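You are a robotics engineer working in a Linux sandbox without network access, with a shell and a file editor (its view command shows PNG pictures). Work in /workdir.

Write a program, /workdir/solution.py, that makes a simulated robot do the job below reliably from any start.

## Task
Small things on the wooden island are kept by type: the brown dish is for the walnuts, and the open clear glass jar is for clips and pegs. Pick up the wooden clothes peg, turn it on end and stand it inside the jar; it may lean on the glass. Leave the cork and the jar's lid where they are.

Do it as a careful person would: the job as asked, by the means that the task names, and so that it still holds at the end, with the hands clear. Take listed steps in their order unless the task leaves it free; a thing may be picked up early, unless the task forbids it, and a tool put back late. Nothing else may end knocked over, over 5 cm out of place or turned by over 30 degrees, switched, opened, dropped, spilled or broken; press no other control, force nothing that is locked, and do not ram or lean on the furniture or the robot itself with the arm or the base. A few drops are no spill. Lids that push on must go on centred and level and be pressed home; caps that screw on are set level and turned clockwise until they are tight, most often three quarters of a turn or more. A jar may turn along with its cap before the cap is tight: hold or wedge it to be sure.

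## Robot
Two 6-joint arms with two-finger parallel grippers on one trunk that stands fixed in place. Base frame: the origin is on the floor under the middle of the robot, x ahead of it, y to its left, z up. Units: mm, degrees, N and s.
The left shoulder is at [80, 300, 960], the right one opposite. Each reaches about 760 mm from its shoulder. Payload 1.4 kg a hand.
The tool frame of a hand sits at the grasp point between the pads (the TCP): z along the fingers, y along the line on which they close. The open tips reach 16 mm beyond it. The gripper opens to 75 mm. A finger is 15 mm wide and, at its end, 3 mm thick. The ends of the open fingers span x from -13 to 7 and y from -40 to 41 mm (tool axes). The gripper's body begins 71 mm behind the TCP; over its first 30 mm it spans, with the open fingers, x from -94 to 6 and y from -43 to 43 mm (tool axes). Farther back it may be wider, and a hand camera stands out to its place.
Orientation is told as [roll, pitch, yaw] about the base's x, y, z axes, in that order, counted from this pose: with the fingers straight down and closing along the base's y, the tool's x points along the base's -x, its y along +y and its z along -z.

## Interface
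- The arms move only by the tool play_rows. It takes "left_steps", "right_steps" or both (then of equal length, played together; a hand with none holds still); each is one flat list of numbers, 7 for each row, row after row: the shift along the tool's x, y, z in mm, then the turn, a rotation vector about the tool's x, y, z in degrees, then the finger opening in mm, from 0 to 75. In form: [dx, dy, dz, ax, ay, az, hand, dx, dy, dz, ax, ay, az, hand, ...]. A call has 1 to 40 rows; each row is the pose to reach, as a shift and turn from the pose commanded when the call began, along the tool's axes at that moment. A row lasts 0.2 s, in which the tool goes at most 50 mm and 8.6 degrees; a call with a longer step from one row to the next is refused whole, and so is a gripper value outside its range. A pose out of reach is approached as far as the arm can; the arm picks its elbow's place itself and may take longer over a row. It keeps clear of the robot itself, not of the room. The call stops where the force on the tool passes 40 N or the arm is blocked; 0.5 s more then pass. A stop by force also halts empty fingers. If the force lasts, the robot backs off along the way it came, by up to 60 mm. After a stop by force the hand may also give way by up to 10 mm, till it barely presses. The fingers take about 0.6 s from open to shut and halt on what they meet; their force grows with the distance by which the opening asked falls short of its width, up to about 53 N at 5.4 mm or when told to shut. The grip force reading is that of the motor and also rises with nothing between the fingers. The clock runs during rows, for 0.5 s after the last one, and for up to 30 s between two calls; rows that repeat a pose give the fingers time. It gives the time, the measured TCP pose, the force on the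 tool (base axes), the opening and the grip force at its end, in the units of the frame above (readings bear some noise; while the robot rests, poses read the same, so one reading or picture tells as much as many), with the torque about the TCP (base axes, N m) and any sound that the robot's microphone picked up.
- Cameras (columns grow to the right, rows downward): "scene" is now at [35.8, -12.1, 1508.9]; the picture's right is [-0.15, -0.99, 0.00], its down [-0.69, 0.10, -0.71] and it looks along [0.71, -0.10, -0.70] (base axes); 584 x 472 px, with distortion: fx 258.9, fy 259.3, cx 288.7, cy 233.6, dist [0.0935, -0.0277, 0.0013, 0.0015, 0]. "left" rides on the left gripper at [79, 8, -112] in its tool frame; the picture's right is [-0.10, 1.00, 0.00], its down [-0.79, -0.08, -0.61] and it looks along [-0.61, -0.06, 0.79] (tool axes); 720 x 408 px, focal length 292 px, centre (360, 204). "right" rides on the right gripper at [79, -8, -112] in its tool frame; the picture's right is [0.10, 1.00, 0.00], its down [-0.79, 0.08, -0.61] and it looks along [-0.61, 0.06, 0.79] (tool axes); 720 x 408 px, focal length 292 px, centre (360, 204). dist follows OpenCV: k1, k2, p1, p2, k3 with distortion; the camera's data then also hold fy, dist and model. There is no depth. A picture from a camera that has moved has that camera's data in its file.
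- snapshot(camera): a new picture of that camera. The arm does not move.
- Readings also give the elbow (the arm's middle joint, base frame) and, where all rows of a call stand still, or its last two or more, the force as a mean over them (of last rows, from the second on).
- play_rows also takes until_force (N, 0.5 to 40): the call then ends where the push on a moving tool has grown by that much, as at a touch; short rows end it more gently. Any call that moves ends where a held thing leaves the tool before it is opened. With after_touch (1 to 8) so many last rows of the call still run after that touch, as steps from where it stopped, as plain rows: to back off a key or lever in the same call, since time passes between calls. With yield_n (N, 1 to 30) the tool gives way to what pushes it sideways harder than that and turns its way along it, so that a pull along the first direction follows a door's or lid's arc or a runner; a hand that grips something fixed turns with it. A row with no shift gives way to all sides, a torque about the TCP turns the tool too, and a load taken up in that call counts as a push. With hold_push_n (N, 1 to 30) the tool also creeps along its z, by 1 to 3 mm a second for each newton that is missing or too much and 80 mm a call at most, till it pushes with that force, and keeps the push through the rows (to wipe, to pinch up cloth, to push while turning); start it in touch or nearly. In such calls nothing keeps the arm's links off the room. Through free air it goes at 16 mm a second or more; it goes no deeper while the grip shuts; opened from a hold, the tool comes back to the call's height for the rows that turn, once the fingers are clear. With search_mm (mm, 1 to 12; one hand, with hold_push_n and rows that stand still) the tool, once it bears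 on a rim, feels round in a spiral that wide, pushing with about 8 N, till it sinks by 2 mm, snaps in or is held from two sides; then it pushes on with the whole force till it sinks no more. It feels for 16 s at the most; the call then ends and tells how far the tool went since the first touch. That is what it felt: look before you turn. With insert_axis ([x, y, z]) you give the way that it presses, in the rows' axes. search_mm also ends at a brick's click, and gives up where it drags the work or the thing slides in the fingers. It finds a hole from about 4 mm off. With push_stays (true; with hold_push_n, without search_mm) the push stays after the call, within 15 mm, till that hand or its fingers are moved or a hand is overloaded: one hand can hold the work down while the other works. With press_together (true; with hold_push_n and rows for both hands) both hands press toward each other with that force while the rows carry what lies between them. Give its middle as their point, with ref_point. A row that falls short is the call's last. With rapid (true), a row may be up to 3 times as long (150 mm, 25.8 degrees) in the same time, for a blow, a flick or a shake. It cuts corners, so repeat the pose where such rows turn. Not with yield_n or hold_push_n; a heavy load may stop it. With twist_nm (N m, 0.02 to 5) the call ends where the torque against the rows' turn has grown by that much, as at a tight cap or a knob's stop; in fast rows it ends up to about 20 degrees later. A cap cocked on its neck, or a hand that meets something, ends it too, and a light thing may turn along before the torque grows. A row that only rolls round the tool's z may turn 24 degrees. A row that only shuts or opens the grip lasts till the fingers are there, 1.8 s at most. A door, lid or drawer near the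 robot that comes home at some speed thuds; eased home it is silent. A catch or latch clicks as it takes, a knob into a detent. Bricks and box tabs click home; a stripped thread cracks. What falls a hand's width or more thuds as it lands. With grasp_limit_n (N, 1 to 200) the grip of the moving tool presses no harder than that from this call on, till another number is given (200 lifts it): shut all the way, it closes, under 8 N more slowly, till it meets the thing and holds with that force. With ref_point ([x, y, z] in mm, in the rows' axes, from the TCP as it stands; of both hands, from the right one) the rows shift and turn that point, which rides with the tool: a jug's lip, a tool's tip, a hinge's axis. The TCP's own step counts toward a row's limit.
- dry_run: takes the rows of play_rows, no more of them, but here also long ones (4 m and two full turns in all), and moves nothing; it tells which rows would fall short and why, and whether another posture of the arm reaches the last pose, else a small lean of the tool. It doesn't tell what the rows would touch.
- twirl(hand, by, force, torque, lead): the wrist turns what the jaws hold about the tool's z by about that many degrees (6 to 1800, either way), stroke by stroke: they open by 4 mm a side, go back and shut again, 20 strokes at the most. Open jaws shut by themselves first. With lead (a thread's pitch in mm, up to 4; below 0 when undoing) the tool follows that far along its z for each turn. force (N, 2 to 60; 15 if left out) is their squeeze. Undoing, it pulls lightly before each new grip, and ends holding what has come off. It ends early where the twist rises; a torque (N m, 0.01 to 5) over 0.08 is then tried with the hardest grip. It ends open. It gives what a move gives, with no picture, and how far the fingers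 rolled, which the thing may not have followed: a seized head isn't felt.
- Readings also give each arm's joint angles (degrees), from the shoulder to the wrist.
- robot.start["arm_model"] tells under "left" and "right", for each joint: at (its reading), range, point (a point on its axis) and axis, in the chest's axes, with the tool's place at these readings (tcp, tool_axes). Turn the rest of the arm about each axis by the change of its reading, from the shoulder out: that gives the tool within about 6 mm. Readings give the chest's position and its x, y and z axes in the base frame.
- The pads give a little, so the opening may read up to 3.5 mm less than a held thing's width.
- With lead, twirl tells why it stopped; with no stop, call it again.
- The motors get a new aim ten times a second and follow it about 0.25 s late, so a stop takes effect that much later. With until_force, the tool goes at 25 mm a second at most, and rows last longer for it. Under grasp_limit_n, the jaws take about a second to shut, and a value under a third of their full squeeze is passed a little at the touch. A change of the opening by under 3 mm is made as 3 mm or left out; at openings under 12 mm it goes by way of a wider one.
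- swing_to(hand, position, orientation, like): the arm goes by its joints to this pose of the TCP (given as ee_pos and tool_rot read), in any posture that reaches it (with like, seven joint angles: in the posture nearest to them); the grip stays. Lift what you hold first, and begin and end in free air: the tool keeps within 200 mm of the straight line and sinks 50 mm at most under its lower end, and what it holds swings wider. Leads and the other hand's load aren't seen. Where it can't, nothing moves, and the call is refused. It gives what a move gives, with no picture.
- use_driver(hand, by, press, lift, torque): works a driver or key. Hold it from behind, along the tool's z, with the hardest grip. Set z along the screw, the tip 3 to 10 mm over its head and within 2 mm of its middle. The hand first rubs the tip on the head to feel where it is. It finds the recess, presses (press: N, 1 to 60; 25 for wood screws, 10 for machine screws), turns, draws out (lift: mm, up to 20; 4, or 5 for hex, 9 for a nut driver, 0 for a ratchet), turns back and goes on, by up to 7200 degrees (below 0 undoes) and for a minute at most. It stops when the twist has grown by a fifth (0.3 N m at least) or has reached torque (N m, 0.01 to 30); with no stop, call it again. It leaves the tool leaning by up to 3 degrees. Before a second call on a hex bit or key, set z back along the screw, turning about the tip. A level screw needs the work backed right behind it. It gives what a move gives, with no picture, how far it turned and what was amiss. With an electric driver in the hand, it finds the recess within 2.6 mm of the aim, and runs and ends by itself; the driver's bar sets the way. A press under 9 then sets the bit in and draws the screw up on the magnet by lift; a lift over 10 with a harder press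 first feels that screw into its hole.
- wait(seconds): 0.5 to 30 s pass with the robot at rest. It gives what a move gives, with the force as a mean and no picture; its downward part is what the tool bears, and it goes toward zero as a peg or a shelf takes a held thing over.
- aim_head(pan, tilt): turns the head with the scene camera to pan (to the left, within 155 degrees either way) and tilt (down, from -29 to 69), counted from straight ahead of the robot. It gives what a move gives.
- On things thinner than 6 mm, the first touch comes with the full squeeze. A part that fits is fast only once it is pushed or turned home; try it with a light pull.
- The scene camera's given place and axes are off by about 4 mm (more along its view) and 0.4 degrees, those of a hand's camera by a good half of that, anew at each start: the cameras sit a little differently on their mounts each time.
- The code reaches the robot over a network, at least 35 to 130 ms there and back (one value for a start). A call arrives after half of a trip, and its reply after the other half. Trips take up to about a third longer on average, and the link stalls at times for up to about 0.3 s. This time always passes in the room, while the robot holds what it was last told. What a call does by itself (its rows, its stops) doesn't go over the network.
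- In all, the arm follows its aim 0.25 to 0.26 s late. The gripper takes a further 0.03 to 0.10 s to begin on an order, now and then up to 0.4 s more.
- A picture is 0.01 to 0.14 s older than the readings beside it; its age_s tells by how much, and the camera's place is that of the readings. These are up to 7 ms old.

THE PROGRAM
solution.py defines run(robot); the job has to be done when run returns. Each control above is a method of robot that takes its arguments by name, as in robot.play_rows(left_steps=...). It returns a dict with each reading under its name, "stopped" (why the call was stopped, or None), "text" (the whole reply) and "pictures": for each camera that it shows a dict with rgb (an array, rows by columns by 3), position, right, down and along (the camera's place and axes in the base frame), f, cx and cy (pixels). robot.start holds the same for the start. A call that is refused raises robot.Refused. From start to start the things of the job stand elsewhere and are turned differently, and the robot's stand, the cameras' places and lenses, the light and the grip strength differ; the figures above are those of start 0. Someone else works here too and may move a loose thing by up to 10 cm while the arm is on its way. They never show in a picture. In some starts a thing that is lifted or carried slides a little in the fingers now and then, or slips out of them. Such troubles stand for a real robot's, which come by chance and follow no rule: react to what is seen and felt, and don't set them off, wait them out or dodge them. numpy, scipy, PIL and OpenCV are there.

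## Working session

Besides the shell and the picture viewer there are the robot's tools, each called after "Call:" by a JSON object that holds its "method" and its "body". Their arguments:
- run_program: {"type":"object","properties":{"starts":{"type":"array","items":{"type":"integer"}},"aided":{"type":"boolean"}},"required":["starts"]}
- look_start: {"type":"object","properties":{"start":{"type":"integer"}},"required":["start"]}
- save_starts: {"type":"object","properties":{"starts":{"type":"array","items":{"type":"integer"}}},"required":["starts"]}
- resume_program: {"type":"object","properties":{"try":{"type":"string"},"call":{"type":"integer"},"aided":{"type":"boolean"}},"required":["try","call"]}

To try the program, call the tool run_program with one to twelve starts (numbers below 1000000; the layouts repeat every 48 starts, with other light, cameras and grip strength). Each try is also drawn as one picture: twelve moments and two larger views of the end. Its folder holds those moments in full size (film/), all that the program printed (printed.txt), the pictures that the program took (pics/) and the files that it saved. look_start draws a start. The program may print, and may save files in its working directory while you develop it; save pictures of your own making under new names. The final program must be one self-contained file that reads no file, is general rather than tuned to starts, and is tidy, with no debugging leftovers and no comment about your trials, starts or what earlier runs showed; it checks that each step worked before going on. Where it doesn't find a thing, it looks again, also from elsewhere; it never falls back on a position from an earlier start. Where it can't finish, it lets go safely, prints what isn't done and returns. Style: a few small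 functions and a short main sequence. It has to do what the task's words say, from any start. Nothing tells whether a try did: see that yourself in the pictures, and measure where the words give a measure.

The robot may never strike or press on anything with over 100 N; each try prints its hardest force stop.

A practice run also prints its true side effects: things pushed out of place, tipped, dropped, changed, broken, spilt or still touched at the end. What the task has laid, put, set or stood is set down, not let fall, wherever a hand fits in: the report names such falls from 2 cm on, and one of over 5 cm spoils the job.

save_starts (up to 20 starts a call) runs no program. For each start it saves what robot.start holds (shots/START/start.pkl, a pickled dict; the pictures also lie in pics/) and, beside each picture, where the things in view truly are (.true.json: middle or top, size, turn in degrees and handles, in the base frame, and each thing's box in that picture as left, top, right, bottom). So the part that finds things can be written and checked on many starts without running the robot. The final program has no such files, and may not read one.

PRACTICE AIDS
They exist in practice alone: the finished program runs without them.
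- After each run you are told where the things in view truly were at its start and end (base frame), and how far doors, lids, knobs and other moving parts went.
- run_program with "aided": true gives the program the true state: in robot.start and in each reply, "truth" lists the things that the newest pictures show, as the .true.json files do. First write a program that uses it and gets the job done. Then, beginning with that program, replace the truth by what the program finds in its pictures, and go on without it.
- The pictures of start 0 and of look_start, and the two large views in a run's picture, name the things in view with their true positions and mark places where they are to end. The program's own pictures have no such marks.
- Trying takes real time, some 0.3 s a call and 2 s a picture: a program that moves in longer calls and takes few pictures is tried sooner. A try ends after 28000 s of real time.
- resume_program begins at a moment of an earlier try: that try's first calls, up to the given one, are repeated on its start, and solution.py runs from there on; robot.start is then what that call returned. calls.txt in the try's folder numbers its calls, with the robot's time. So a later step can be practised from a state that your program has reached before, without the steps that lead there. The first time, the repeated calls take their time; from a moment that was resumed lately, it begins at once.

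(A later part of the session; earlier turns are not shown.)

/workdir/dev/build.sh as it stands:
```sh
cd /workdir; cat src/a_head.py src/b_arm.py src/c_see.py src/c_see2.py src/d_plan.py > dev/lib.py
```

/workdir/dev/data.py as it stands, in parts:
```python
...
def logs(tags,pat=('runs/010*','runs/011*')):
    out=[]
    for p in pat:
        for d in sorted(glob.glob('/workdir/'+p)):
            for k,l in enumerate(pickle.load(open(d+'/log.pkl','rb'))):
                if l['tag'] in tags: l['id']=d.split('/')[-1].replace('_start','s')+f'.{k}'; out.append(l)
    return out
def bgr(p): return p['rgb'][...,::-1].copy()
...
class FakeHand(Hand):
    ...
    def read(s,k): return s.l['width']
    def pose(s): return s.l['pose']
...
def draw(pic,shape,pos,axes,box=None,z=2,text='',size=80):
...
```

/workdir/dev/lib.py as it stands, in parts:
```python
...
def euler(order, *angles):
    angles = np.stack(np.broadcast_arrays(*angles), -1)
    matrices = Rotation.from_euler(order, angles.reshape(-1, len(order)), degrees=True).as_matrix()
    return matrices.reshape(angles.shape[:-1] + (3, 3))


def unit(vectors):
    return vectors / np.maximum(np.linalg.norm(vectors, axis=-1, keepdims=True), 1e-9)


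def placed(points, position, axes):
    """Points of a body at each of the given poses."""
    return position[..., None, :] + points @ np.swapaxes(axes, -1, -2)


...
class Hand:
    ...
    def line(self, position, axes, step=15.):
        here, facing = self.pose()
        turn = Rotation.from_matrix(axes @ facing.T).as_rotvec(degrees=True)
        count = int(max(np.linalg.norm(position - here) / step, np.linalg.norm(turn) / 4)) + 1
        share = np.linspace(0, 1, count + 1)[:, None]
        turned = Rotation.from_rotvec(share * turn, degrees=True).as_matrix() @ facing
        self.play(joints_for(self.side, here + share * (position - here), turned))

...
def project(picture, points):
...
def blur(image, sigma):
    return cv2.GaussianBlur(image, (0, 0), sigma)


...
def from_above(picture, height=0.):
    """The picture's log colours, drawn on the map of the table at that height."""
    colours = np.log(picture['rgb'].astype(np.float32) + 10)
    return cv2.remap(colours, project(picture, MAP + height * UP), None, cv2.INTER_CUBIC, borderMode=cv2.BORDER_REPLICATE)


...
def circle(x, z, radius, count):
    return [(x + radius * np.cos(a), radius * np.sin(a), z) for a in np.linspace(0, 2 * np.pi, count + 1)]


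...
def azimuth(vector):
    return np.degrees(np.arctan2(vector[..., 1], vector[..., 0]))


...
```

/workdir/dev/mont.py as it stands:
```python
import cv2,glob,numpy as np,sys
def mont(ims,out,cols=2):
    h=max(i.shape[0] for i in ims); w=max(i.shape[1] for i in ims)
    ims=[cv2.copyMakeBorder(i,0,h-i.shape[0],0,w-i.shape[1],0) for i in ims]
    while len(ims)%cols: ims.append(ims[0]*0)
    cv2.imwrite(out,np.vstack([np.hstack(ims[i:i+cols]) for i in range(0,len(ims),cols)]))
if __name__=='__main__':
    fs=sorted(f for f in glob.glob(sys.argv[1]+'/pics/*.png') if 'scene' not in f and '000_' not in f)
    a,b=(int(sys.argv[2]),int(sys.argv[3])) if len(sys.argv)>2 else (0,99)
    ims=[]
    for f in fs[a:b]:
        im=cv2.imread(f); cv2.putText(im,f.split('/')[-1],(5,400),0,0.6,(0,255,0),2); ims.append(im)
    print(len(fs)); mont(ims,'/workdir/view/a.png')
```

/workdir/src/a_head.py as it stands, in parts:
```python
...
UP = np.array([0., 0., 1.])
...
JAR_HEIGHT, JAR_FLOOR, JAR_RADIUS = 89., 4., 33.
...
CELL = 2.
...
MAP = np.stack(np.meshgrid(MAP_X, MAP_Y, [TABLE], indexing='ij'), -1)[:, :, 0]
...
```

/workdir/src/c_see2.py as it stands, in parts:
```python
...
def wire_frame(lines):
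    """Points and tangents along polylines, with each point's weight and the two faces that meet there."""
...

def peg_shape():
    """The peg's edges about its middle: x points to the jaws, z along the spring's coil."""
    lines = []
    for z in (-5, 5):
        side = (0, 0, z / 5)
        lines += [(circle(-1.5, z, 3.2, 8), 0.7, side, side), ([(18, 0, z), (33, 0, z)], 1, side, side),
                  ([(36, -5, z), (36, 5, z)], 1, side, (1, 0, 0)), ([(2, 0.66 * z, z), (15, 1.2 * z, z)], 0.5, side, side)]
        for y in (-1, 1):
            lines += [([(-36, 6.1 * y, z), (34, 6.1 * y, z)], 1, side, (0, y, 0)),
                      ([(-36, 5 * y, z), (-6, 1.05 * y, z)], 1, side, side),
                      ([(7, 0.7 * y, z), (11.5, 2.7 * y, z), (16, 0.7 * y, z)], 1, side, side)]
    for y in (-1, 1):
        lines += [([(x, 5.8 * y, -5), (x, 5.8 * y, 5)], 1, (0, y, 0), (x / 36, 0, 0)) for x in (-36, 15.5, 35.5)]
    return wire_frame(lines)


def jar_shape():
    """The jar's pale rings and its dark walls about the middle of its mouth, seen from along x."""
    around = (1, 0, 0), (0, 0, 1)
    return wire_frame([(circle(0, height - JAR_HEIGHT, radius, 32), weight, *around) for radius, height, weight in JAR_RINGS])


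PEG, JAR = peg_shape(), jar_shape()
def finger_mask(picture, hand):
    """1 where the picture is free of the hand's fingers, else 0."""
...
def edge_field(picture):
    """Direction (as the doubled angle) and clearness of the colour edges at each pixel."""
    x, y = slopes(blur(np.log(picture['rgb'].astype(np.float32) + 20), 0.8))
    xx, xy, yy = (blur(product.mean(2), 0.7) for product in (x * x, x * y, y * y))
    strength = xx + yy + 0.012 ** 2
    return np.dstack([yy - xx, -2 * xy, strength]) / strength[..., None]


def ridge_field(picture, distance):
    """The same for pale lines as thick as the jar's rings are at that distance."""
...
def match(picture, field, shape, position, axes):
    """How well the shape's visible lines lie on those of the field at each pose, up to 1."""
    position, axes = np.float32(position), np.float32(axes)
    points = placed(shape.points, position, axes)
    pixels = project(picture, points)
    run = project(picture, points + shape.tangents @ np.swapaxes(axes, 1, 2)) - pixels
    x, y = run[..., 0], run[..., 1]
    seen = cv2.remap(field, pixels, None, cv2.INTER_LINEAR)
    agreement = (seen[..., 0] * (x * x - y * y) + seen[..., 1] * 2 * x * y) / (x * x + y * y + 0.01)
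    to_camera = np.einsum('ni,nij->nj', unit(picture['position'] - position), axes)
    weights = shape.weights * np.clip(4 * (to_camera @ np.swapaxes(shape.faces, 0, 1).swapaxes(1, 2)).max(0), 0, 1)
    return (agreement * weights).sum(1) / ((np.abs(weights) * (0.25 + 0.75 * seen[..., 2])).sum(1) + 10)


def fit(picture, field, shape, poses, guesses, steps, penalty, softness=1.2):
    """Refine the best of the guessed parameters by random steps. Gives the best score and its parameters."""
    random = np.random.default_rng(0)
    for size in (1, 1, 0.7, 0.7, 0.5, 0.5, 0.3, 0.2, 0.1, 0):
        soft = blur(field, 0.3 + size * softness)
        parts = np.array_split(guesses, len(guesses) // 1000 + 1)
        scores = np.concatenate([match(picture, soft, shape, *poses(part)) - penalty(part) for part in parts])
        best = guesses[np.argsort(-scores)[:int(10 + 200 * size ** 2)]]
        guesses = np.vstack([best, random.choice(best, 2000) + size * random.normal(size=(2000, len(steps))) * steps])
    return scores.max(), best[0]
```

View /workdir/view/a.png

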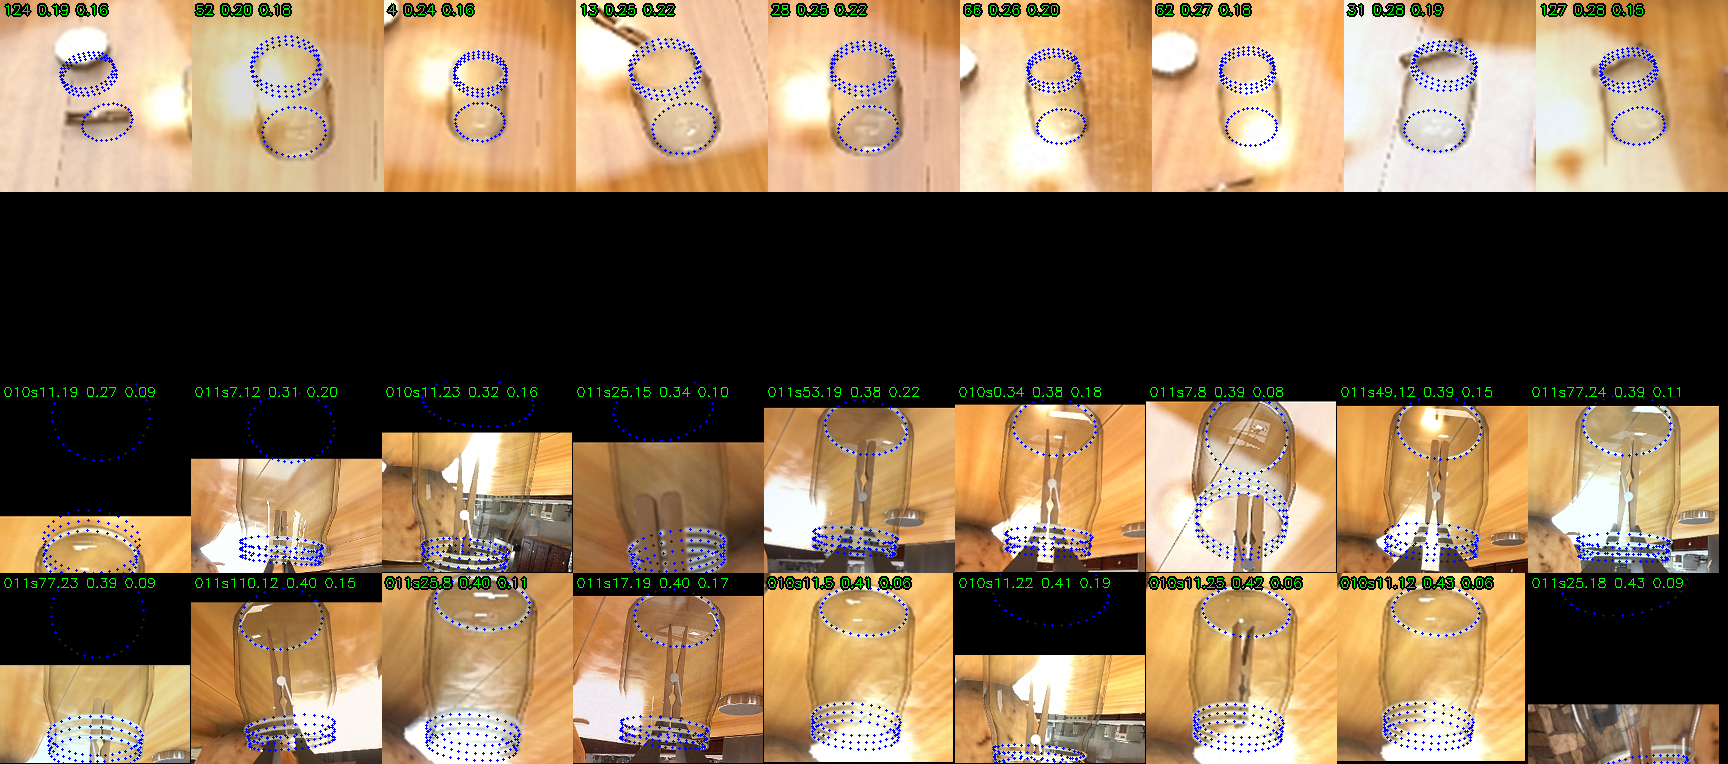

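```bash
cd /workdir; python - <<'EOF'
s=open('src/c_see2.py').read()
i=s.index('def fit(')
s=s[:i]+'''def fit(picture, field, shape, poses, spread, steps):
    """The best score and pose of a shape, by a random search over the deviations that `poses` turns into poses."""
    random = np.random.default_rng(0)
    guesses = random.normal(size=(40000, len(spread))) * spread
    for size in (1, 1, 0.8, 0.7, 0.6, 0.5, 0.4, 0.3, 0.2, 0.1, 0):
        soft = blur(field, 0.3 + 1.2 * size)
        scores = match(picture, soft, shape, *poses(guesses)) - 0.004 * np.square(guesses / spread).sum(1)
        best = guesses[np.argsort(-scores)[:int(10 + 300 * size ** 2)]]
        guesses = np.vstack([best, random.choice(best, 3000) + size * random.normal(size=(3000, len(steps))) * steps])
    return scores.max(), *(part[0] for part in poses(best))


def fit_peg(hand, picture, pivot, axes, spread, lever=0.):
    """Score, middle and axes of the peg, which may be shifted along these axes and turned about the pivot.

    Its middle lies `lever` along x from the pivot. Either end may be the jaws, and any face may be up.
    """
    def poses(guess):
        turned = axes @ euler('ZYX', *guess[:, 3:6].T)
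        lie = euler('ZX', 180 * (guess[:, 6] > 0), 90 * (np.abs(guess[:, 7]) > 1.2))
        return pivot + guess[:, :3] @ axes.T + lever * turned[..., 0], turned @ lie

    field = edge_field(picture) * finger_mask(picture, hand)[..., None]
    score, centre, found = fit(picture, field, PEG, poses, (*spread, 1, 1), (1.5, 1.5, 1.5, 2, 2, 2, 0, 0))
    return score, centre, found[:, 0] * np.sign(found[:, 0] @ axes[:, 0])


def fit_jar(hand, picture, mouth, spread):
    """Score and place of the middle of the jar's mouth."""
    field = ridge_field(picture, np.linalg.norm(mouth - picture['position'])) * finger_mask(picture, hand)[..., None]
    return fit(picture, field, JAR, lambda guess: (mouth + guess[:, :3], euler('XY', *guess[:, 3:].T)),
               (spread, spread, min(spread, 12), 3, 3), (2, 2, 2, 1.5, 1.5))[:2]


def jar_scores(picture):
    """For each place on the map: how much the picture looks like the jar standing there."""
    mouths = (MAP[::2, ::2] + JAR_HEIGHT * UP).reshape(-1, 3)
    scores = match(picture, ridge_field(picture, 750), JAR, mouths, np.tile(np.eye(3), (len(mouths), 1, 1)))
    return cv2.resize(scores.reshape(MAP[::2, ::2].shape[:2]), MAP.shape[1::-1])


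def peg_scores(picture, free=None):
    """For each heading and place on the map: how much it looks like a dark, busy bar amid plain wood."""
    grey = from_above(picture, 5) @ np.float32([0.5, 0.35, 0.15])
    fine, coarse = blur(grey, 0.7), blur(grey, 2)
    dark = cv2.morphologyEx(fine, cv2.MORPH_BLACKHAT, cv2.getStructuringElement(cv2.MORPH_ELLIPSE, (15, 15)))
    busy = blur(0.3 * dark + 3 * np.abs(fine - coarse), 2)
    seen = True if free is None else cv2.remap(free, project(picture, MAP + 5 * UP), None, cv2.INTER_NEAREST) > 0
    wood = np.median(grey[seen & (np.linalg.norm(MAP[..., :2] - (600, 0), axis=-1) < 250)])
    unlike_wood = np.where(seen, busy + np.maximum(wood - 0.4 - coarse, 0), 1)
    bar, around = [(x, 0) for x in range(-26, 27, 13)], [(-54, 0), (54, 0), *product(range(-40, 41, 20), (-22, 22))]
    scores = []
    for turn in euler('Z', HEADINGS)[:, :2, :2]:
        on, off = (np.stack([np.roll(image, -np.int32(np.round(turn @ point / CELL)), (0, 1)) for point in points])
                   for image, points in ((busy, bar), (unlike_wood, around)))
        on, off = on.min(0) + on.mean(0), off.max(0) + off.mean(0)
        scores.append((on - off) / (on + off + 0.12))
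    return np.array(scores)


def peaks(scores, count):
    """The map's cells with the highest scores, some way apart."""
    cells = np.argwhere(scores == ndimage.maximum_filter(scores, 31))
    return [tuple(cell) for cell in cells[np.argsort(-scores[tuple(cells.T)])[:count]]]
'''
s=s.replace('''    position, axes = np.float32(position), np.float32(axes)
''','''    if len(position) > 1000:
        half = len(position) // 2
        return np.concatenate([match(picture, field, shape, position[part], axes[part]) for part in np.s_[:half, half:]])
    position, axes = np.float32(position), np.float32(axes)
''')
s=s.replace("around = (1, 0, 0), (0, 0, 1)\n","around = (-1, 0, 0), (0, 0, 1)\n")
open('src/c_see2.py','w').write(s)
s=open('src/a_head.py').read()
s=s.replace("\nScene = ","HEADINGS = np.arange(0, 180, 6)\n\nScene = ")
open('src/a_head.py','w').write(s)
EOF
sh dev/build.sh
cat > dev/t_held.py <<'EOF'
from data import *
import time
kind=sys.argv[1]; ims=[]; R=[]
if kind=='held':
  for d in sorted(glob.glob('/workdir/runs/01[01]*')):
    L=logs(['held','jar'],[d[9:]])
    for k,l in enumerate(L):
        if l['tag']=='held': g=l['grasp']; n=0
        n+=1
        if n>4 or not 7<l['width']<16: continue
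        h=FakeHand(l); here,F=h.pose(); ax=F@euler('Y',-g[2])*[1,-1,-1]; t0=time.time()
        s,c,u=fit_peg(h,l['pic'],here+F@[0,0,10],ax,(6,1.5,3,5,14,6),28)
        t=l['truth']['clothes peg']; ut=u@F; foot=(c+36*u-here)@F; top=(c-36*u-here)@F
        print(l['id'],'%.2f'%s,'foot',foot.round(),'top',top.round(),'pitch %.0f'%(np.degrees(np.arctan2(ut[2],ut[0]))-g[2]),'tilt err %.0f'%(np.degrees(np.arcsin(abs(u[2])))-t['tilt']),(c-t['centre']).round())
        side=unit(np.cross(ax[:,2],u)); ims.append((s,draw(l['pic'],PEG,c,np.c_[u,side,np.cross(u,side)],z=1.2,size=90,text=l['id']+' %.2f'%s)))
  ims.sort(key=lambda a:a[0]); mont([i[1] for i in ims[:16]],'/workdir/view/a.png',8)
else:
  for l in logs(['peg']):
    t=l['truth']['clothes peg']; h=FakeHand(l); pic=l['pic']
    if l['search']==25: c=np.array(t['centre'])+[6,-6,0]; hd=t['yaw']+4; sp=(14,14,7,7,3,3); print(); print(l['id'],end=' ')
    else: sp=(6,5,5,4,3,3)
    s,c2,u=fit_peg(h,pic,c,euler('Z',hd),sp)
    if l['search']==25:
        p2=dict(pic); m=np.zeros(pic['rgb'].shape[:2],np.uint8); cv2.fillConvexPoly(m,cv2.convexHull(np.int32(project(pic,placed(PEG.points*[1.2,2.2,1.8],c2,euler('Z',azimuth(u)))))),1)
        p2['rgb']=cv2.inpaint(pic['rgb'],m,5,cv2.INPAINT_TELEA); print('(%.2f)'%fit_peg(h,p2,c,euler('Z',hd),sp)[0],end=' ')
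    print('%.2f'%s,np.int32(np.round([*(c2-t['centre'])@euler('Z',t['yaw']),(azimuth(u)-t['yaw']+90)%180-90])),end=' ')
    c,hd=c2,azimuth(u)
EOF
(python dev/t_held.py held > /tmp/a.txt & python dev/t_held.py peg > /tmp/b.txt; wait); cat /tmp/a.txt; cat /tmp/b.txt
```

```text
010s0.14 0.61 foot [54. -0. 50.] top [-6. -1. 10.] pitch 4 tilt err 0 [0. 2. 5.]
010s0.29 0.64 foot [57. -2. 47.] top [-4. -0.  8.] pitch 2 tilt err 0 [1. 3. 8.]
010s0.30 0.68 foot [56. -1. 49.] top [-4. -0.  9.] pitch 4 tilt err 2 [ 1. -3.  0.]
010s0.31 0.71 foot [55. -1. 51.] top [-2. -1.  7.] pitch 8 tilt err 5 [ 1. -2.  1.]
010s0.32 0.70 foot [53. -0. 53.] top [-2. -1.  6.] pitch 10 tilt err 8 [ 2. -2.  0.]
010s11.18 0.62 foot [54. -3. 38.] top [-12.  -1.   9.] pitch 13 tilt err 9 [ 3.  8. -3.]
010s11.19 0.62 foot [59. -1. 35.] top [-8.  1.  7.] pitch 13 tilt err 12 [ 2.  6. 18.]
010s11.20 0.67 foot [56. -1. 38.] top [-9. -0.  7.] pitch 16 tilt err -14 [ 1.  3. 23.]
010s11.21 0.64 foot [48. -0. 51.] top [-6. -0.  3.] pitch 32 tilt err -36 [ 4.  4. 26.]
010s2.26 0.64 foot [50. -1. 47.] top [-9. -2.  6.] pitch 4 tilt err 1 [-5. -0.  2.]
010s2.27 0.60 foot [41. -1. 55.] top [-10.  -1.   4.] pitch 15 tilt err 8 [ 0. -4.  9.]
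010s2.28 0.53 foot [39. -2. 57.] top [-9. -2.  4.] pitch 18 tilt err -3 [ 1. -6. 10.]
010s2.29 0.51 foot [32. -2. 65.] top [-7. -0.  4.] pitch 27 tilt err -14 [ 5. -8. 11.]
011s110.7 0.66 foot [57. -2. 47.] top [-2. -1.  6.] pitch 5 tilt err -7 [-0. -0. -0.]
011s110.8 0.61 foot [53. -1. 51.] top [-4. -0.  8.] pitch 7 tilt err 4 [ 2.  3. -0.]
011s110.9 0.62 foot [53. -1. 51.] top [-4. -0.  8.] pitch 7 tilt err 3 [3. 3. 0.]
011s110.10 0.61 foot [51. -1. 54.] top [-3.  0.  7.] pitch 11 tilt err 8 [4. 4. 0.]
011s118.12 0.63 foot [60.  2. 50.] top [-0.  2. 12.] pitch 3 tilt err -0 [-6. -1.  3.]
011s118.13 0.49 foot [49.  1. 65.] top [ 1.  2. 11.] pitch 18 tilt err 19 [ 9. -7.  8.]
011s118.14 0.55 foot [59.  1. 52.] top [-0.  2. 11.] pitch 4 tilt err 6 [ 2. -1. 12.]
011s118.15 0.58 foot [48. -0. 65.] top [ 1.  2. 11.] pitch 19 tilt err 1 [ 9. -7. 11.]
011s13.21 0.64 foot [52.  1. 53.] top [-5.  0.  9.] pitch 8 tilt err 6 [-1.  1. -5.]
011s13.22 0.58 foot [51. -0. 55.] top [-4. -0.  8.] pitch 10 tilt err 6 [2. 0. 2.]
011s13.23 0.59 foot [50. -0. 56.] top [-5. -0.  8.] pitch 11 tilt err 7 [ 3. -0.  2.]
011s13.24 0.58 foot [49. -1. 55.] top [-4. -0.  6.] pitch 13 tilt err 9 [3. 2. 3.]
011s17.14 0.63 foot [53.  0. 49.] top [-5.  1.  7.] pitch 6 tilt err 3 [ 3. -1.  3.]
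011s17.15 0.68 foot [54.  1. 47.] top [-7.  1.  8.] pitch 3 tilt err 1 [ 1. -1. -1.]
011s17.16 0.67 foot [54.  2. 48.] top [-7.  1.  9.] pitch 2 tilt err -1 [ 1.  0. -1.]
011s17.17 0.68 foot [54.  1. 47.] top [-6.  2.  6.] pitch 4 tilt err 2 [-1. -1. -0.]
011s25.14 0.60 foot [61. -2. 27.] top [-7. -1.  5.] pitch 8 tilt err 3 [3. 3. 0.]
011s25.15 0.55 foot [58. -2. 32.] top [-8. -1.  4.] pitch 12 tilt err 11 [ 3. -3.  2.]
011s25.16 0.61 foot [60. -2. 28.] top [-8. -1.  4.] pitch 9 tilt err -24 [ 1. -1.  1.]
011s25.17 0.63 foot [60. -1. 29.] top [-8. -2.  5.] pitch 10 tilt err -33 [ 3. -1.  2.]
011s28.26 0.67 foot [60. -2. 47.] top [-2. -2. 10.] pitch 1 tilt err -1 [ 1. -2.  5.]
011s28.27 0.57 foot [59. -2. 48.] top [-3. -2. 11.] pitch 1 tilt err 0 [ 1. -1.  3.]
011s28.28 0.63 foot [59. -1. 47.] top [-3. -2. 11.] pitch 1 tilt err 1 [ 1. -1.  3.]
011s28.29 0.64 foot [58. -1. 49.] top [-4. -2. 12.] pitch 1 tilt err 1 [ 2. -0.  3.]
011s49.7 0.62 foot [53. -3. 46.] top [-8. -3.  8.] pitch 1 tilt err -9 [-1. 10.  1.]
011s49.8 0.60 foot [53. -2. 48.] top [-8. -2. 10.] pitch 2 tilt err -1 [ 2. -2.  4.]
011s49.9 0.63 foot [51. -1. 48.] top [-8. -2.  7.] pitch 5 tilt err 1 [-1. -2.  5.]
011s49.10 0.63 foot [52. -2. 47.] top [-8. -2.  8.] pitch 3 tilt err -2 [-2. -2.  6.]
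011s53.14 0.67 foot [53.  1. 53.] top [-5.  1.  9.] pitch 7 tilt err 5 [ 5.  0. -3.]
011s53.15 0.63 foot [52.  1. 47.] top [-7.  1.  6.] pitch 4 tilt err 1 [-0.  0. -1.]
011s53.16 0.65 foot [52.  2. 47.] top [-8.  0.  8.] pitch 4 tilt err 1 [ 1.  1. -2.]
011s53.17 0.63 foot [52.  2. 49.] top [-7.  1.  8.] pitch 4 tilt err 1 [ 2.  1. -2.]
011s7.7 0.61 foot [36.  0. 67.] top [-2.  1.  6.] pitch 28 tilt err 2 [-2.  4. 13.]
011s7.8 0.61 foot [33. -0. 70.] top [-3.  1.  8.] pitch 29 tilt err 5 [-2. -2.  6.]
011s7.9 0.59 foot [33. -0. 69.] top [-4.  1.  7.] pitch 29 tilt err -23 [-2. -2.  6.]
011s7.10 0.57 foot [32. -0. 69.] top [-5.  1.  8.] pitch 29 tilt err -26 [-2. -2.  6.]
011s74.7 0.63 foot [58. -1. 46.] top [-3. -1.  8.] pitch 2 tilt err -10 [6. 2. 0.]
011s74.8 0.55 foot [46. -1. 60.] top [-2. -1.  6.] pitch 19 tilt err 9 [ 8.  3. -7.]
011s74.9 0.59 foot [58. -0. 47.] top [-6. -1. 13.] pitch -1 tilt err -6 [  5.   6. -10.]
011s74.10 0.61 foot [55. -0. 47.] top [-5.  0.  6.] pitch 4 tilt err -1 [ 5.  7. -6.]
011s77.19 0.62 foot [54.  1. 47.] top [-6.  1.  7.] pitch 4 tilt err 2 [1. 7. 3.]
011s77.20 0.60 foot [52.  1. 46.] top [-8.  2.  7.] pitch 3 tilt err 3 [-0. -1.  5.]
011s77.21 0.63 foot [52.  1. 46.] top [-9.  2.  8.] pitch 2 tilt err 2 [-0. -0.  5.]
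011s77.22 0.62 foot [52.  1. 46.] top [-8.  1.  6.] pitch 4 tilt err 1 [-0. -2.  5.]

010s0.3 (0.24) 0.66 [ 3 -3  2  4] 0.59 [ 0 -4  4  4] 0.59 [ 3 -3  3  4] 0.54 [-3 -4  4  4] 
010s0.10 (0.28) 0.72 [-1  2  5  0] 0.67 [ 0  3 -1  1] 0.70 [0 3 0 0] 0.67 [1 3 0 0] 
010s0.18 (0.34) 0.67 [3 3 3 5] 0.68 [4 5 5 4] 0.65 [4 4 5 4] 0.58 [4 3 4 4] 
010s0.25 (0.26) 0.69 [ 2 -3  5  1] 0.66 [-1 -2  5  1] 0.65 [-1 -2  6  1] 0.65 [-1 -2  5  0] 
010s11.3 (0.36) 0.46 [ -3 -12  12   1] 
010s11.7 (0.30) 0.60 [ -3 -12  12   2] 0.48 [-2 -8 -1  1] 0.52 [ 1 -5 14  2] 0.54 [ 2 -5 13  2] 
010s11.14 (0.36) 0.70 [  5 -11   7   0] 0.72 [ 4 -8  2  1] 0.72 [ 4 -8  1  0] 0.72 [ 4 -6 -1  1] 
010s2.3 (0.38) 0.70 [-1 -2 -1  2] 0.70 [-1  2 -4  1] 0.71 [ 0  2 -4  1] 0.71 [-1  2 -4  1] 
010s2.10 (0.34) 0.67 [-3  0  0  1] 0.15 [ 69 -43   0   8] 
010s2.15 (0.20) 0.70 [-4  0  0  1] 0.72 [-4  0 -1  2] 0.72 [-4  1 -1  1] 0.73 [-3  2 -1  1] 
010s2.22 (0.17) 0.71 [-5 -1 -2  2] 0.70 [-3  0 -2  2] 0.72 [-4  1 -3  2] 0.73 [-3  2 -5  2] 
011s110.3 (0.28) 0.64 [ 2 -1 -5  0] 0.65 [ 0  0 -3 -1] 0.66 [-1  0 -5 -1] 0.69 [-1  0 -5 -1] 
011s118.3 (0.24) 0.63 [-1  7 -1  1] -0.02 [ 49 -43  -4  -7] 
011s118.8 (0.35) 0.69 [ 4 -2  4 -1] 0.70 [ 5 -4  3 -2] 0.72 [ 5 -5  3 -2] 0.74 [ 6 -6  3 -2] 
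011s13.3 (0.40) 0.51 [ 5 -2 -4  0] 0.56 [ 4 -2 -2 -1] 0.58 [ 5  0 -1  0] 0.51 [ 8 -7  8  1] 
011s13.10 (0.44) 0.68 [-3 -2 -3  0] 0.65 [-4 -2 -2  0] 0.63 [-4 -1 -3  1] 0.64 [-4 -1 -3  0] 
011s13.17 (0.25) 0.67 [ 2 -1 -7  0] 0.69 [ 0 -2 -8  0] 0.68 [ 0 -2 -7  1] 0.68 [-2 -1 -9  0] 
011s17.3 (0.26) 0.58 [-8 -1 -6  0] 0.56 [ -7   1 -12   0] 0.59 [-8  1 -3  0] 0.52 [-5  1 -1  0] 
011s17.10 (0.55) 0.70 [-2  3 -6  1] 0.69 [-1  2 -1  1] 0.68 [ 0  2 -2  0] 0.69 [-1  2  0  0] 
011s25.3 (0.28) 0.67 [ 2  0 -2  0] 0.66 [ 2 -1  0  0] 0.54 [ 3 -1  1  1] 0.49 [ 1 -1  2  1] 
011s25.10 (0.46) 0.67 [-2  3 -2  0] 0.68 [ 0  2 -2  0] 0.68 [0 2 1 0] 0.69 [0 2 1 0] 
011s28.3 (0.20) 0.69 [-1 -3  2  2] 0.33 [-43 -17  16  10] 
011s28.8 (0.21) 0.66 [-2 -4  4  1] 0.60 [ 0 -4  4  0] 0.59 [ 0 -4  4  1] 0.55 [-1 -3  3  0] 
011s28.15 (0.17) 0.67 [-1 -3  2  0] 0.64 [ 1 -4  3  2] 0.57 [ 1 -3  3  0] 0.52 [-3 -3  3  2] 
011s28.22 (0.45) 0.71 [ 4  0 -2 -2] 0.69 [ 4 -1 -1 -3] 0.71 [ 4 -1 -2 -3] 0.72 [ 4 -2 -1 -3] 
011s49.3 (0.27) 0.62 [-10   0   0   4] 0.66 [-4  6  0  3] 0.67 [-3  6 -2  2] 0.70 [-3  7 -4  1] 
011s53.3 (0.36) 0.61 [-1  8  5  1] 0.48 [-7 20 14 -4] 0.54 [0 5 7 1] 0.58 [-1  6 12  1] 
011s53.10 (0.21) 0.74 [ 0 -1 -6 -1] 0.72 [ 2 -1 -7 -2] 0.72 [ 2 -2 -5 -2] 0.73 [ 2 -3 -6 -2] 
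011s58.3 (0.22) 0.51 [16  3  0 -4] 0.37 [30 14  9 -7] 
011s58.8 (0.20) 0.58 [14  4 10 -6] 0.62 [ 9  3 11 -5] 0.58 [ 8  1 13 -5] 0.60 [ 8  0 12 -4] 
011s58.15 (0.29) 0.67 [14  2 -4 -6] 0.68 [12 -2 -4 -5] 0.69 [13 -4 -5 -5] 0.69 [16 -7 -7 -5] 
011s58.22 (0.33) 0.68 [12  6 -6 -5] 0.69 [10  0 -4 -5] 0.68 [12 -1 -6 -5] 0.68 [13 -3 -7 -5] 
011s58.29 (0.29) 0.63 [ 8  7 -4 -6] 0.67 [11  3 -7 -6] 0.67 [12  2 -8 -7] 0.70 [13  0 -5 -6] 
011s58.36 (0.30) 0.63 [15 24 10 -4] 0.61 [13 23 12 -5] 0.62 [14 21 12 -6] 0.62 [14 22 11 -6] 
011s7.3 (0.46) 0.69 [-1  2  5  2] 0.70 [-1  2  1  1] 0.72 [-1  2  0  2] 0.72 [ 0  3 -1  1] 
011s74.3 (0.25) 0.67 [4 1 0 5] 0.66 [ 1 -8 -1 -1] 0.67 [ 2 -6 -2  0] 0.68 [ 1 -6 -1  0] 
011s77.3 (0.34) 0.67 [10  2 -9  4] 0.67 [ 12   5 -11   5] 
011s77.8 (0.35) 0.66 [ 14   1 -11   4] 0.67 [ 14   4 -12   4] 0.54 [18  5 -9  4] 0.48 [13  5 -7  3] 
011s77.15 (0.38) 0.64 [-3  7 -5  2] 0.70 [-1  5 -2  3] 0.69 [-1  6 -2  3] 0.71 [ 0  6 -3  3] 
```

```bash
cd /workdir; cat > dev/t_avg.py <<'EOF'
from data import *
import lib
acc=[];
A,B=np.meshgrid(np.arange(-46,46,.08),np.arange(-12,12,.08))
for l in logs(['peg'])[::2]:
    t=l['truth']['clothes peg']; h=FakeHand(l); pic=l['pic']; c=np.array(t['centre'])
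    if unit(pic['position']-c)[2]<0.96 or 's58' in l['id']: continue
    def poses(g): return c+g[:,:3],euler('ZYX',t['yaw']+g[:,3],g[:,4],g[:,5])
    s,p,R=fit(pic,edge_field(pic)*finger_mask(pic,h)[...,None],PEG,poses,(6,6,6,3,1.5,1.5),(1.5,1.5,1.5,2,1,1))
    if s<0.62: continue
    im=cv2.remap(bgr(pic),project(pic,np.stack([A,B,0*A+5],-1)@R.T+p),None,cv2.INTER_CUBIC).astype(float); acc.append(im/im.mean()*130)
print(len(acc)); im=np.uint8(np.clip(np.median(acc,0),0,255)); im2=im.copy()
for q,w,f in zip(PEG.points,PEG.weights,PEG.faces):
    if q[2]==5: cv2.circle(im2,(int((q[0]+46)/.08),int((q[1]+12)/.08)),3,(255,0,0) if w>0 else (0,0,255),-1)
for x in range(-44,45,4): cv2.line(im,(int((x+46)/.08),0),(int((x+46)/.08),14),(0,0,0)); cv2.putText(im,str(x),(int((x+46)/.08)-10,28),0,.4,(0,0,0))
cv2.imwrite('/workdir/view/a.png',np.vstack([im,im2]))
EOF
python dev/t_avg.py
```

```text
33
```

View /workdir/view/a.png

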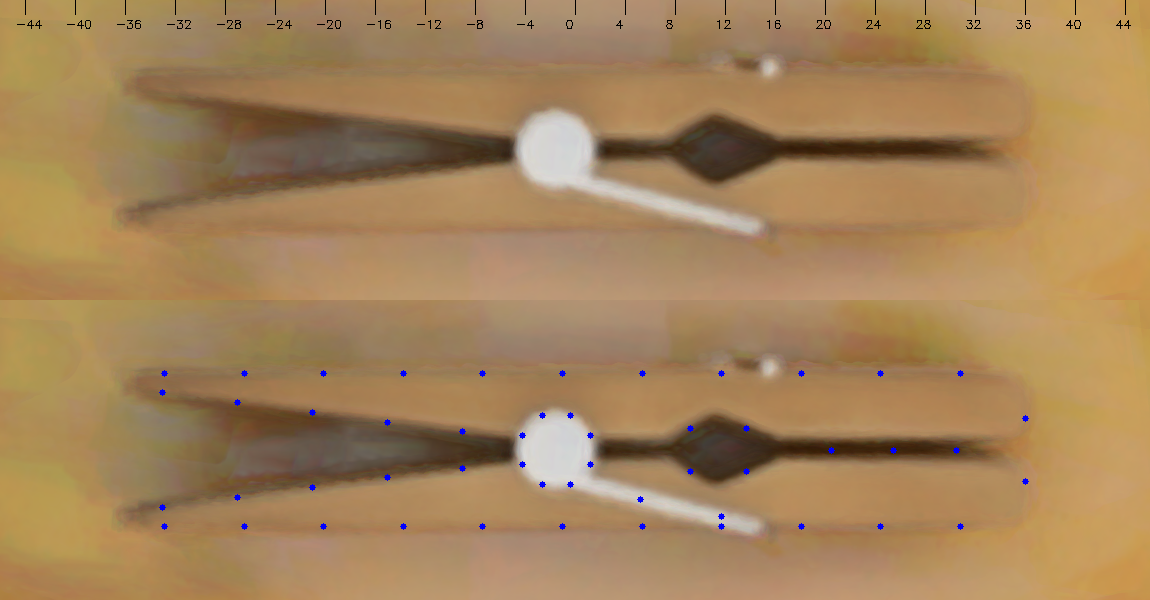

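```bash
cd /workdir; python - <<'EOF'
s=open('src/c_see2.py').read()
i=s.index('def peg_shape'); j=s.index('def jar_shape')
s=s[:i]+'''def peg_shape():
    """The peg's edges about its middle: x points to the jaws, z along the spring's coil. No edge runs past the ends."""
    lines = []
    for z in (-5, 5):
        side = (0, 0, z / 5)
        lines += [(circle(-1.5, z, 3.2, 8), 1, side, side), ([(18, 0, z), (34, 0, z)], 1, side, side),
                  ([(36, -5, z), (36, 5, z)], 2, side, (1, 0, 0)), ([(2, 0.62 * z, z), (15, 1.25 * z, z)], 0.7, side, side),
                  ([(37, 0, z), (40, 0, z)], -1.5, side, side)]
        for y in (-1, 1):
            lines += [([(x, 6.4 * y, z) for x in (-35, -33, 32, 34)], 1, side, (0, y, 0)),
                      ([(-35, 4.7 * y, z), (-33, 4.4 * y, z), (-6, 1.05 * y, z)], 1, side, side),
                      ([(7, 0.7 * y, z), (11.5, 2.7 * y, z), (16, 0.7 * y, z)], 1.5, side, side)]
            lines += [([(37 * x, 5.9 * y, z), (40 * x, 5.9 * y, z)], -1.5, side, (0, y, 0)) for x in (-1, 1)]
    for y in (-1, 1):
        lines += [([(x, 6 * y, -5), (x, 6 * y, 5)], 1, (0, y, 0), (x / 36, 0, 0)) for x in (-36, 15.5, 35.5)]
    return wire_frame(lines)


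'''+s[j:]
s=s.replace("(np.abs(weights) * (0.25","(weights.clip(0) * (0.25")
open('src/c_see2.py','w').write(s)
s=open('dev/t_held.py').read()
s=s.replace("here+F@[0,0,10],ax,(6,1.5,3,5,14,6),28)","here+F@[0,0,16+6.5*np.tan(np.radians(g[2]))-5.5/np.cos(np.radians(g[2]))],ax,(6,1.5,1.5,5,12,6),30)")
s=s.replace("print(l['id'],'%.2f'%s,'foot'","print() if n==1 else 0; print(l['id'] if n==1 else '','%.2f'%s,np.int32(foot.round()[::2]),'p%.0f'%(np.degrees(np.arctan2(ut[2],ut[0]))-g[2]),'e%.0f'%(np.degrees(np.arcsin(abs(u[2])))-t['tilt']),end='') #")
s=s.replace("np.int32(np.round([*(c2-t['centre'])@euler('Z',t['yaw']),(azimuth(u)-t['yaw']+90)%180-90]))","np.int32(np.round([*(c2-t['centre'])@euler('Z',t['yaw'])]))")
open('dev/t_held.py','w').write(s)
EOF
sh dev/build.sh
(python dev/t_held.py held > /tmp/a.txt & python dev/t_held.py peg > /tmp/b.txt; wait); cat /tmp/a.txt; echo; cat /tmp/b.txt | grep -E "s11\.|s13\.3|s17|s25|s53.3|s58.3|s77.8|s49|s28.22|s7\.|s0.3"
```

```text
010s0.14 0.61 [55 48] p1 e-2
010s0.29 0.57 [55 50] p5 e3 0.70 [54 53] p7 e5 0.72 [55 53] p7 e5 0.69 [54 53] p7 e6
010s11.18 0.64 [57 31] p8 e4 0.63 [58 37] p14 e13 0.69 [58 34] p11 e-9 0.68 [47 54] p33 e-36
010s2.26 0.61 [50 48] p4 e1 0.62 [41 56] p14 e7 0.57 [43 53] p10 e3 0.53 [42 55] p12 e1
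011s110.7 0.66 [55 52] p5 e-6 0.58 [53 53] p8 e4 0.63 [51 62] p13 e10 0.61 [52 53] p8 e5
011s118.12 0.62 [60 51] p2 e-1 0.46 [48 68] p20 e18 0.54 [66 37] p-12 e-10 0.55 [48 68] p20 e0
011s13.21 0.63 [52 54] p8 e6 0.53 [38 65] p23 e14 0.63 [51 55] p8 e4 0.56 [55 34] p-9 e-13
011s17.14 0.63 [53 50] p4 e2 0.66 [50 54] p9 e7 0.66 [52 51] p4 e1 0.68 [51 52] p8 e2
011s25.14 0.61 [64 19] p-5 e0 0.52 [60 35] p11 e10 0.60 [62 24] p3 e-18 0.58 [61 27] p5 e-28
011s28.26 0.67 [60 49] p-0 e0 0.56 [58 54] p5 e5 0.60 [57 50] p2 e2 0.67 [57 52] p3 e2
011s49.7 0.60 [53 47] p1 e-8 0.63 [53 49] p2 e-1 0.68 [49 52] p7 e3 0.65 [51 49] p4 e-1
011s53.14 0.63 [53 53] p6 e4 0.63 [51 50] p4 e1 0.70 [53 47] p2 e-0 0.67 [52 51] p5 e1
011s7.7 0.57 [34 72] p29 e3 0.60 [33 71] p30 e5 0.56 [33 70] p29 e-23 0.56 [38 65] p23 e-21
011s74.7 0.67 [56 51] p4 e-8 0.50 [56 46] p1 e-3 0.56 [52 53] p7 e1 0.62 [58 34] p-10 e-16
011s77.19 0.59 [55 46] p1 e-1 0.59 [51 48] p3 e2 0.61 [53 46] p1 e0 0.69 [51 49] p3 e2
010s0.3 (0.27) 0.62 [ 7 -2  0] 0.58 [ 7 -2  1] 0.59 [ 7 -2  1] 0.53 [ 2 -3  3] 
010s11.3 (0.31) 0.42 [-14 -10  -5] 
010s11.7 (0.30) 0.53 [ -2 -11  13] 0.45 [ 0 -7  0] 0.51 [-1 -6 14] 0.53 [-1 -5 13] 
010s11.14 (0.43) 0.72 [  7 -12   2] 0.76 [ 4 -8 -2] 0.75 [ 4 -7 -2] 0.75 [ 4 -6 -2] 
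011s13.3 (0.37) 0.51 [ 8  1 -2] 0.56 [ 3 -3 -3] 0.55 [ 3 -3 -2] 0.52 [  4 -11   8] 
011s17.3 (0.25) 0.58 [7 2 0] 0.56 [ 8  3 -3] 0.52 [-3  2 -1] 0.50 [-5  2 -1] 
011s17.10 (0.57) 0.68 [ 0  0 -3] 0.68 [-1  2  1] 0.68 [0 2 0] 0.71 [0 2 1] 
011s25.3 (0.28) 0.68 [ 4  1 -3] 0.65 [ 8 -1 -4] 0.53 [ 1  0 -8] 0.53 [ 0  0 -7] 
011s25.10 (0.48) 0.72 [ -2   1 -10] 0.68 [ 0  1 -9] 0.69 [ 0  2 -2] 0.70 [ 0  3 -2] 
011s28.22 (0.52) 0.70 [3 0 1] 0.66 [ 4 -1 -3] 0.73 [ 4 -2 -2] 0.71 [ 4 -2 -1] 
011s49.3 (0.22) 0.62 [-8  6 -3] 0.68 [-3  6 -3] 0.67 [-3  6 -2] 0.67 [-3  7 -3] 
011s53.3 (0.35) 0.60 [2 7 7] 0.42 [-1 19 15] 0.50 [2 5 8] 0.54 [ 3  6 13] 
011s58.3 (0.22) 0.52 [ 7  2 10] 0.43 [19 13 23] 
011s58.36 (0.33) 0.61 [16 23 16] 0.63 [11 22 12] 0.65 [14 20 17] 0.62 [12 23  8] 
011s7.3 (0.41) 0.67 [1 3 0] 0.72 [ 0  2 -1] 0.74 [-1  2  1] 0.72 [0 3 0] 
011s77.8 (0.30) 0.63 [ 7  2 -7] 0.62 [ 10   4 -10] 0.55 [ 7  5 -5] 0.46 [ 7  5 -5] 
```

```bash
cd /workdir; python - <<'EOF'
s=open('src/c_see2.py').read()
i=s.index('def fit('); j=s.index('def fit_peg')
s=s[:i]+'''def fit(picture, field, shape, poses, spread, steps):
    """The best score and pose of a shape, by a random search over the deviations that `poses` turns into poses."""
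    def rate(guesses):
        return match(picture, soft, shape, *poses(guesses)) - 0.004 * np.square(guesses / spread).sum(1)

    random = np.random.default_rng(SEED)
    soft, guesses = blur(field, 1.5), random.normal(size=(40000, len(spread))) * spread
    for count, size in STAGES:
        guesses = guesses[np.argsort(-rate(guesses))[:count]]
        soft = blur(field, 0.4 + size)
        scores = rate(guesses)
        for _ in range(GENS):
            a, b = random.choice(guesses, (2, count))
            jumps = np.where(random.random((count, 1)) < 0.5, (a - b) * random.random((count, 1)),
                             random.normal(size=a.shape) * steps * size * random.random((count, 1)))
            trials = rate(guesses + jumps)
            guesses, scores = guesses + jumps * (trials > scores)[:, None], np.maximum(trials, scores)
    return scores.max(), *(part[scores.argmax()] for part in poses(guesses))

SEED=0; GENS=20; STAGES=((1000, 1), (300, 0.7), (150, 0.4), (100, 0.2), (50, 0.1), (50, 0.1))

'''+s[j:]
open('src/c_see2.py','w').write(s)
EOF
sh dev/build.sh
cat > dev/t_opt.py <<'EOF'
from data import *
import time
cases=[]
for d in sorted(glob.glob('/workdir/runs/01[01]*')):
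    for k,l in enumerate(logs(['held','jar'],[d[9:]])):
        if l['tag']=='held': g=l['grasp']; n=0
        n+=1
        if n<=3 and 7<l['width']<16: cases.append((l,g,n))
def ev(name):
    R=[]; t0=time.time()
    for l,g,n in cases:
        h=FakeHand(l); here,F=h.pose(); ax=F@euler('Y',-g[2])*[1,-1,-1]; r=[]
        for seed in (0,1):
            lib.SEED=seed
            s,c,u=fit_peg(h,l['pic'],here+F@[0,0,16+6.5*np.tan(np.radians(g[2]))-5.5/np.cos(np.radians(g[2]))],ax,(6,1.5,1.5,5,12,6),30)
            ut=u@F; r.append((s,np.degrees(np.arctan2(ut[2],ut[0]))-g[2]))
        R.append(r)
    R=np.array(R); print(name,'score %.3f seed diff %.3f pitch diff %.1f t %.2f'%(R[...,0].mean(),np.abs(R[:,0,0]-R[:,1,0]).mean(),np.abs(R[:,0,1]-R[:,1,1]).mean(),(time.time()-t0)/2/len(R)))
    print(' '.join(('\n' if n==1 and k%4==0 else '')+('| '+l['id'] if n==1 else '')+' %.0f/%.0f'%tuple(r[:,1]) for k,((l,g,n),r) in enumerate(zip(cases,R))))
if __name__=='__main__':
    exec(sys.argv[1]); ev(sys.argv[1])
EOF
(python dev/t_opt.py "pass" > /tmp/a.txt & python dev/t_opt.py "lib.GENS=50" > /tmp/b.txt; wait); cat /tmp/a.txt /tmp/b.txt
```

```text
pass score 0.597 seed diff 0.001 pitch diff 0.3 t 0.66

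| 010s0.14 1/2 | 010s0.29 5/5  6/7  7/7 
| 010s11.18 8/8  15/14  11/11 | 010s2.26 3/4  14/14  11/10 | 011s110.7 5/6  8/8  13/13 | 011s118.12 1/1  21/20  -11/-11 
| 011s13.21 8/8  20/23  8/9 | 011s17.14 5/4  9/9  5/4 | 011s25.14 -5/-5  11/11  3/3 | 011s28.26 -0/-0  5/5  2/2 
| 011s49.7 1/1  2/3  7/7 | 011s53.14 6/6  4/4  2/2 | 011s7.7 28/28  29/29  29/29 | 011s74.7 4/5  0/3  7/7 
| 011s77.19 0/0  3/3  1/1
lib.GENS=50 score 0.599 seed diff 0.000 pitch diff 0.2 t 1.06

| 010s0.14 2/2 | 010s0.29 5/5  7/6  7/7 
| 010s11.18 8/8  14/14  11/11 | 010s2.26 3/3  14/14  10/10 | 011s110.7 6/6  8/8  13/13 | 011s118.12 1/1  20/20  -11/-11 
| 011s13.21 8/8  23/23  8/8 | 011s17.14 4/4  9/9  5/5 | 011s25.14 -5/-6  11/11  2/2 | 011s28.26 -0/-0  5/5  2/2 
| 011s49.7 1/2  3/3  7/7 | 011s53.14 6/6  4/4  2/2 | 011s7.7 29/28  30/29  29/29 | 011s74.7 4/5  1/1  8/6 
| 011s77.19 1/0  3/3  1/1
```

```bash
cd /workdir; cat > dev/t_opt2.py <<'EOF'
from t_opt import *
ims=[]
for l,g,n in cases:
    if l['id'] not in sys.argv[1].split(): continue
    h=FakeHand(l); here,F=h.pose(); ax=F@euler('Y',-g[2])*[1,-1,-1]
    keep={}
    f0=lib.fit
    def spy(*a): keep['r']=f0(*a); keep['f']=a[1]; return keep['r']
    lib.fit=spy
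    s,c,u=fit_peg(h,l['pic'],here+F@[0,0,16+6.5*np.tan(np.radians(g[2]))-5.5/np.cos(np.radians(g[2]))],ax,(6,1.5,1.5,5,12,6),30); lib.fit=f0
    im=draw(l['pic'],PEG,*keep['r'][1:],z=3,size=90,text=l['id']+' %.2f'%s)[:,180:360].copy(); cv2.putText(im,l['id'],(0,20),0,.5,(0,255,0))
    f=keep['f']; p=dict(l['pic']); p['rgb']=np.uint8(np.dstack([np.hypot(f[...,0],f[...,1])*255]*3))
    ims+=[im,draw(p,PEG,*keep['r'][1:],z=3,size=90)[:,180:360]]
mont(ims,'/workdir/view/a.png',10)
EOF
python dev/t_opt2.py "011s118.13 011s118.14 011s13.22 010s2.27 011s110.9"
```

```text
(no output)
```

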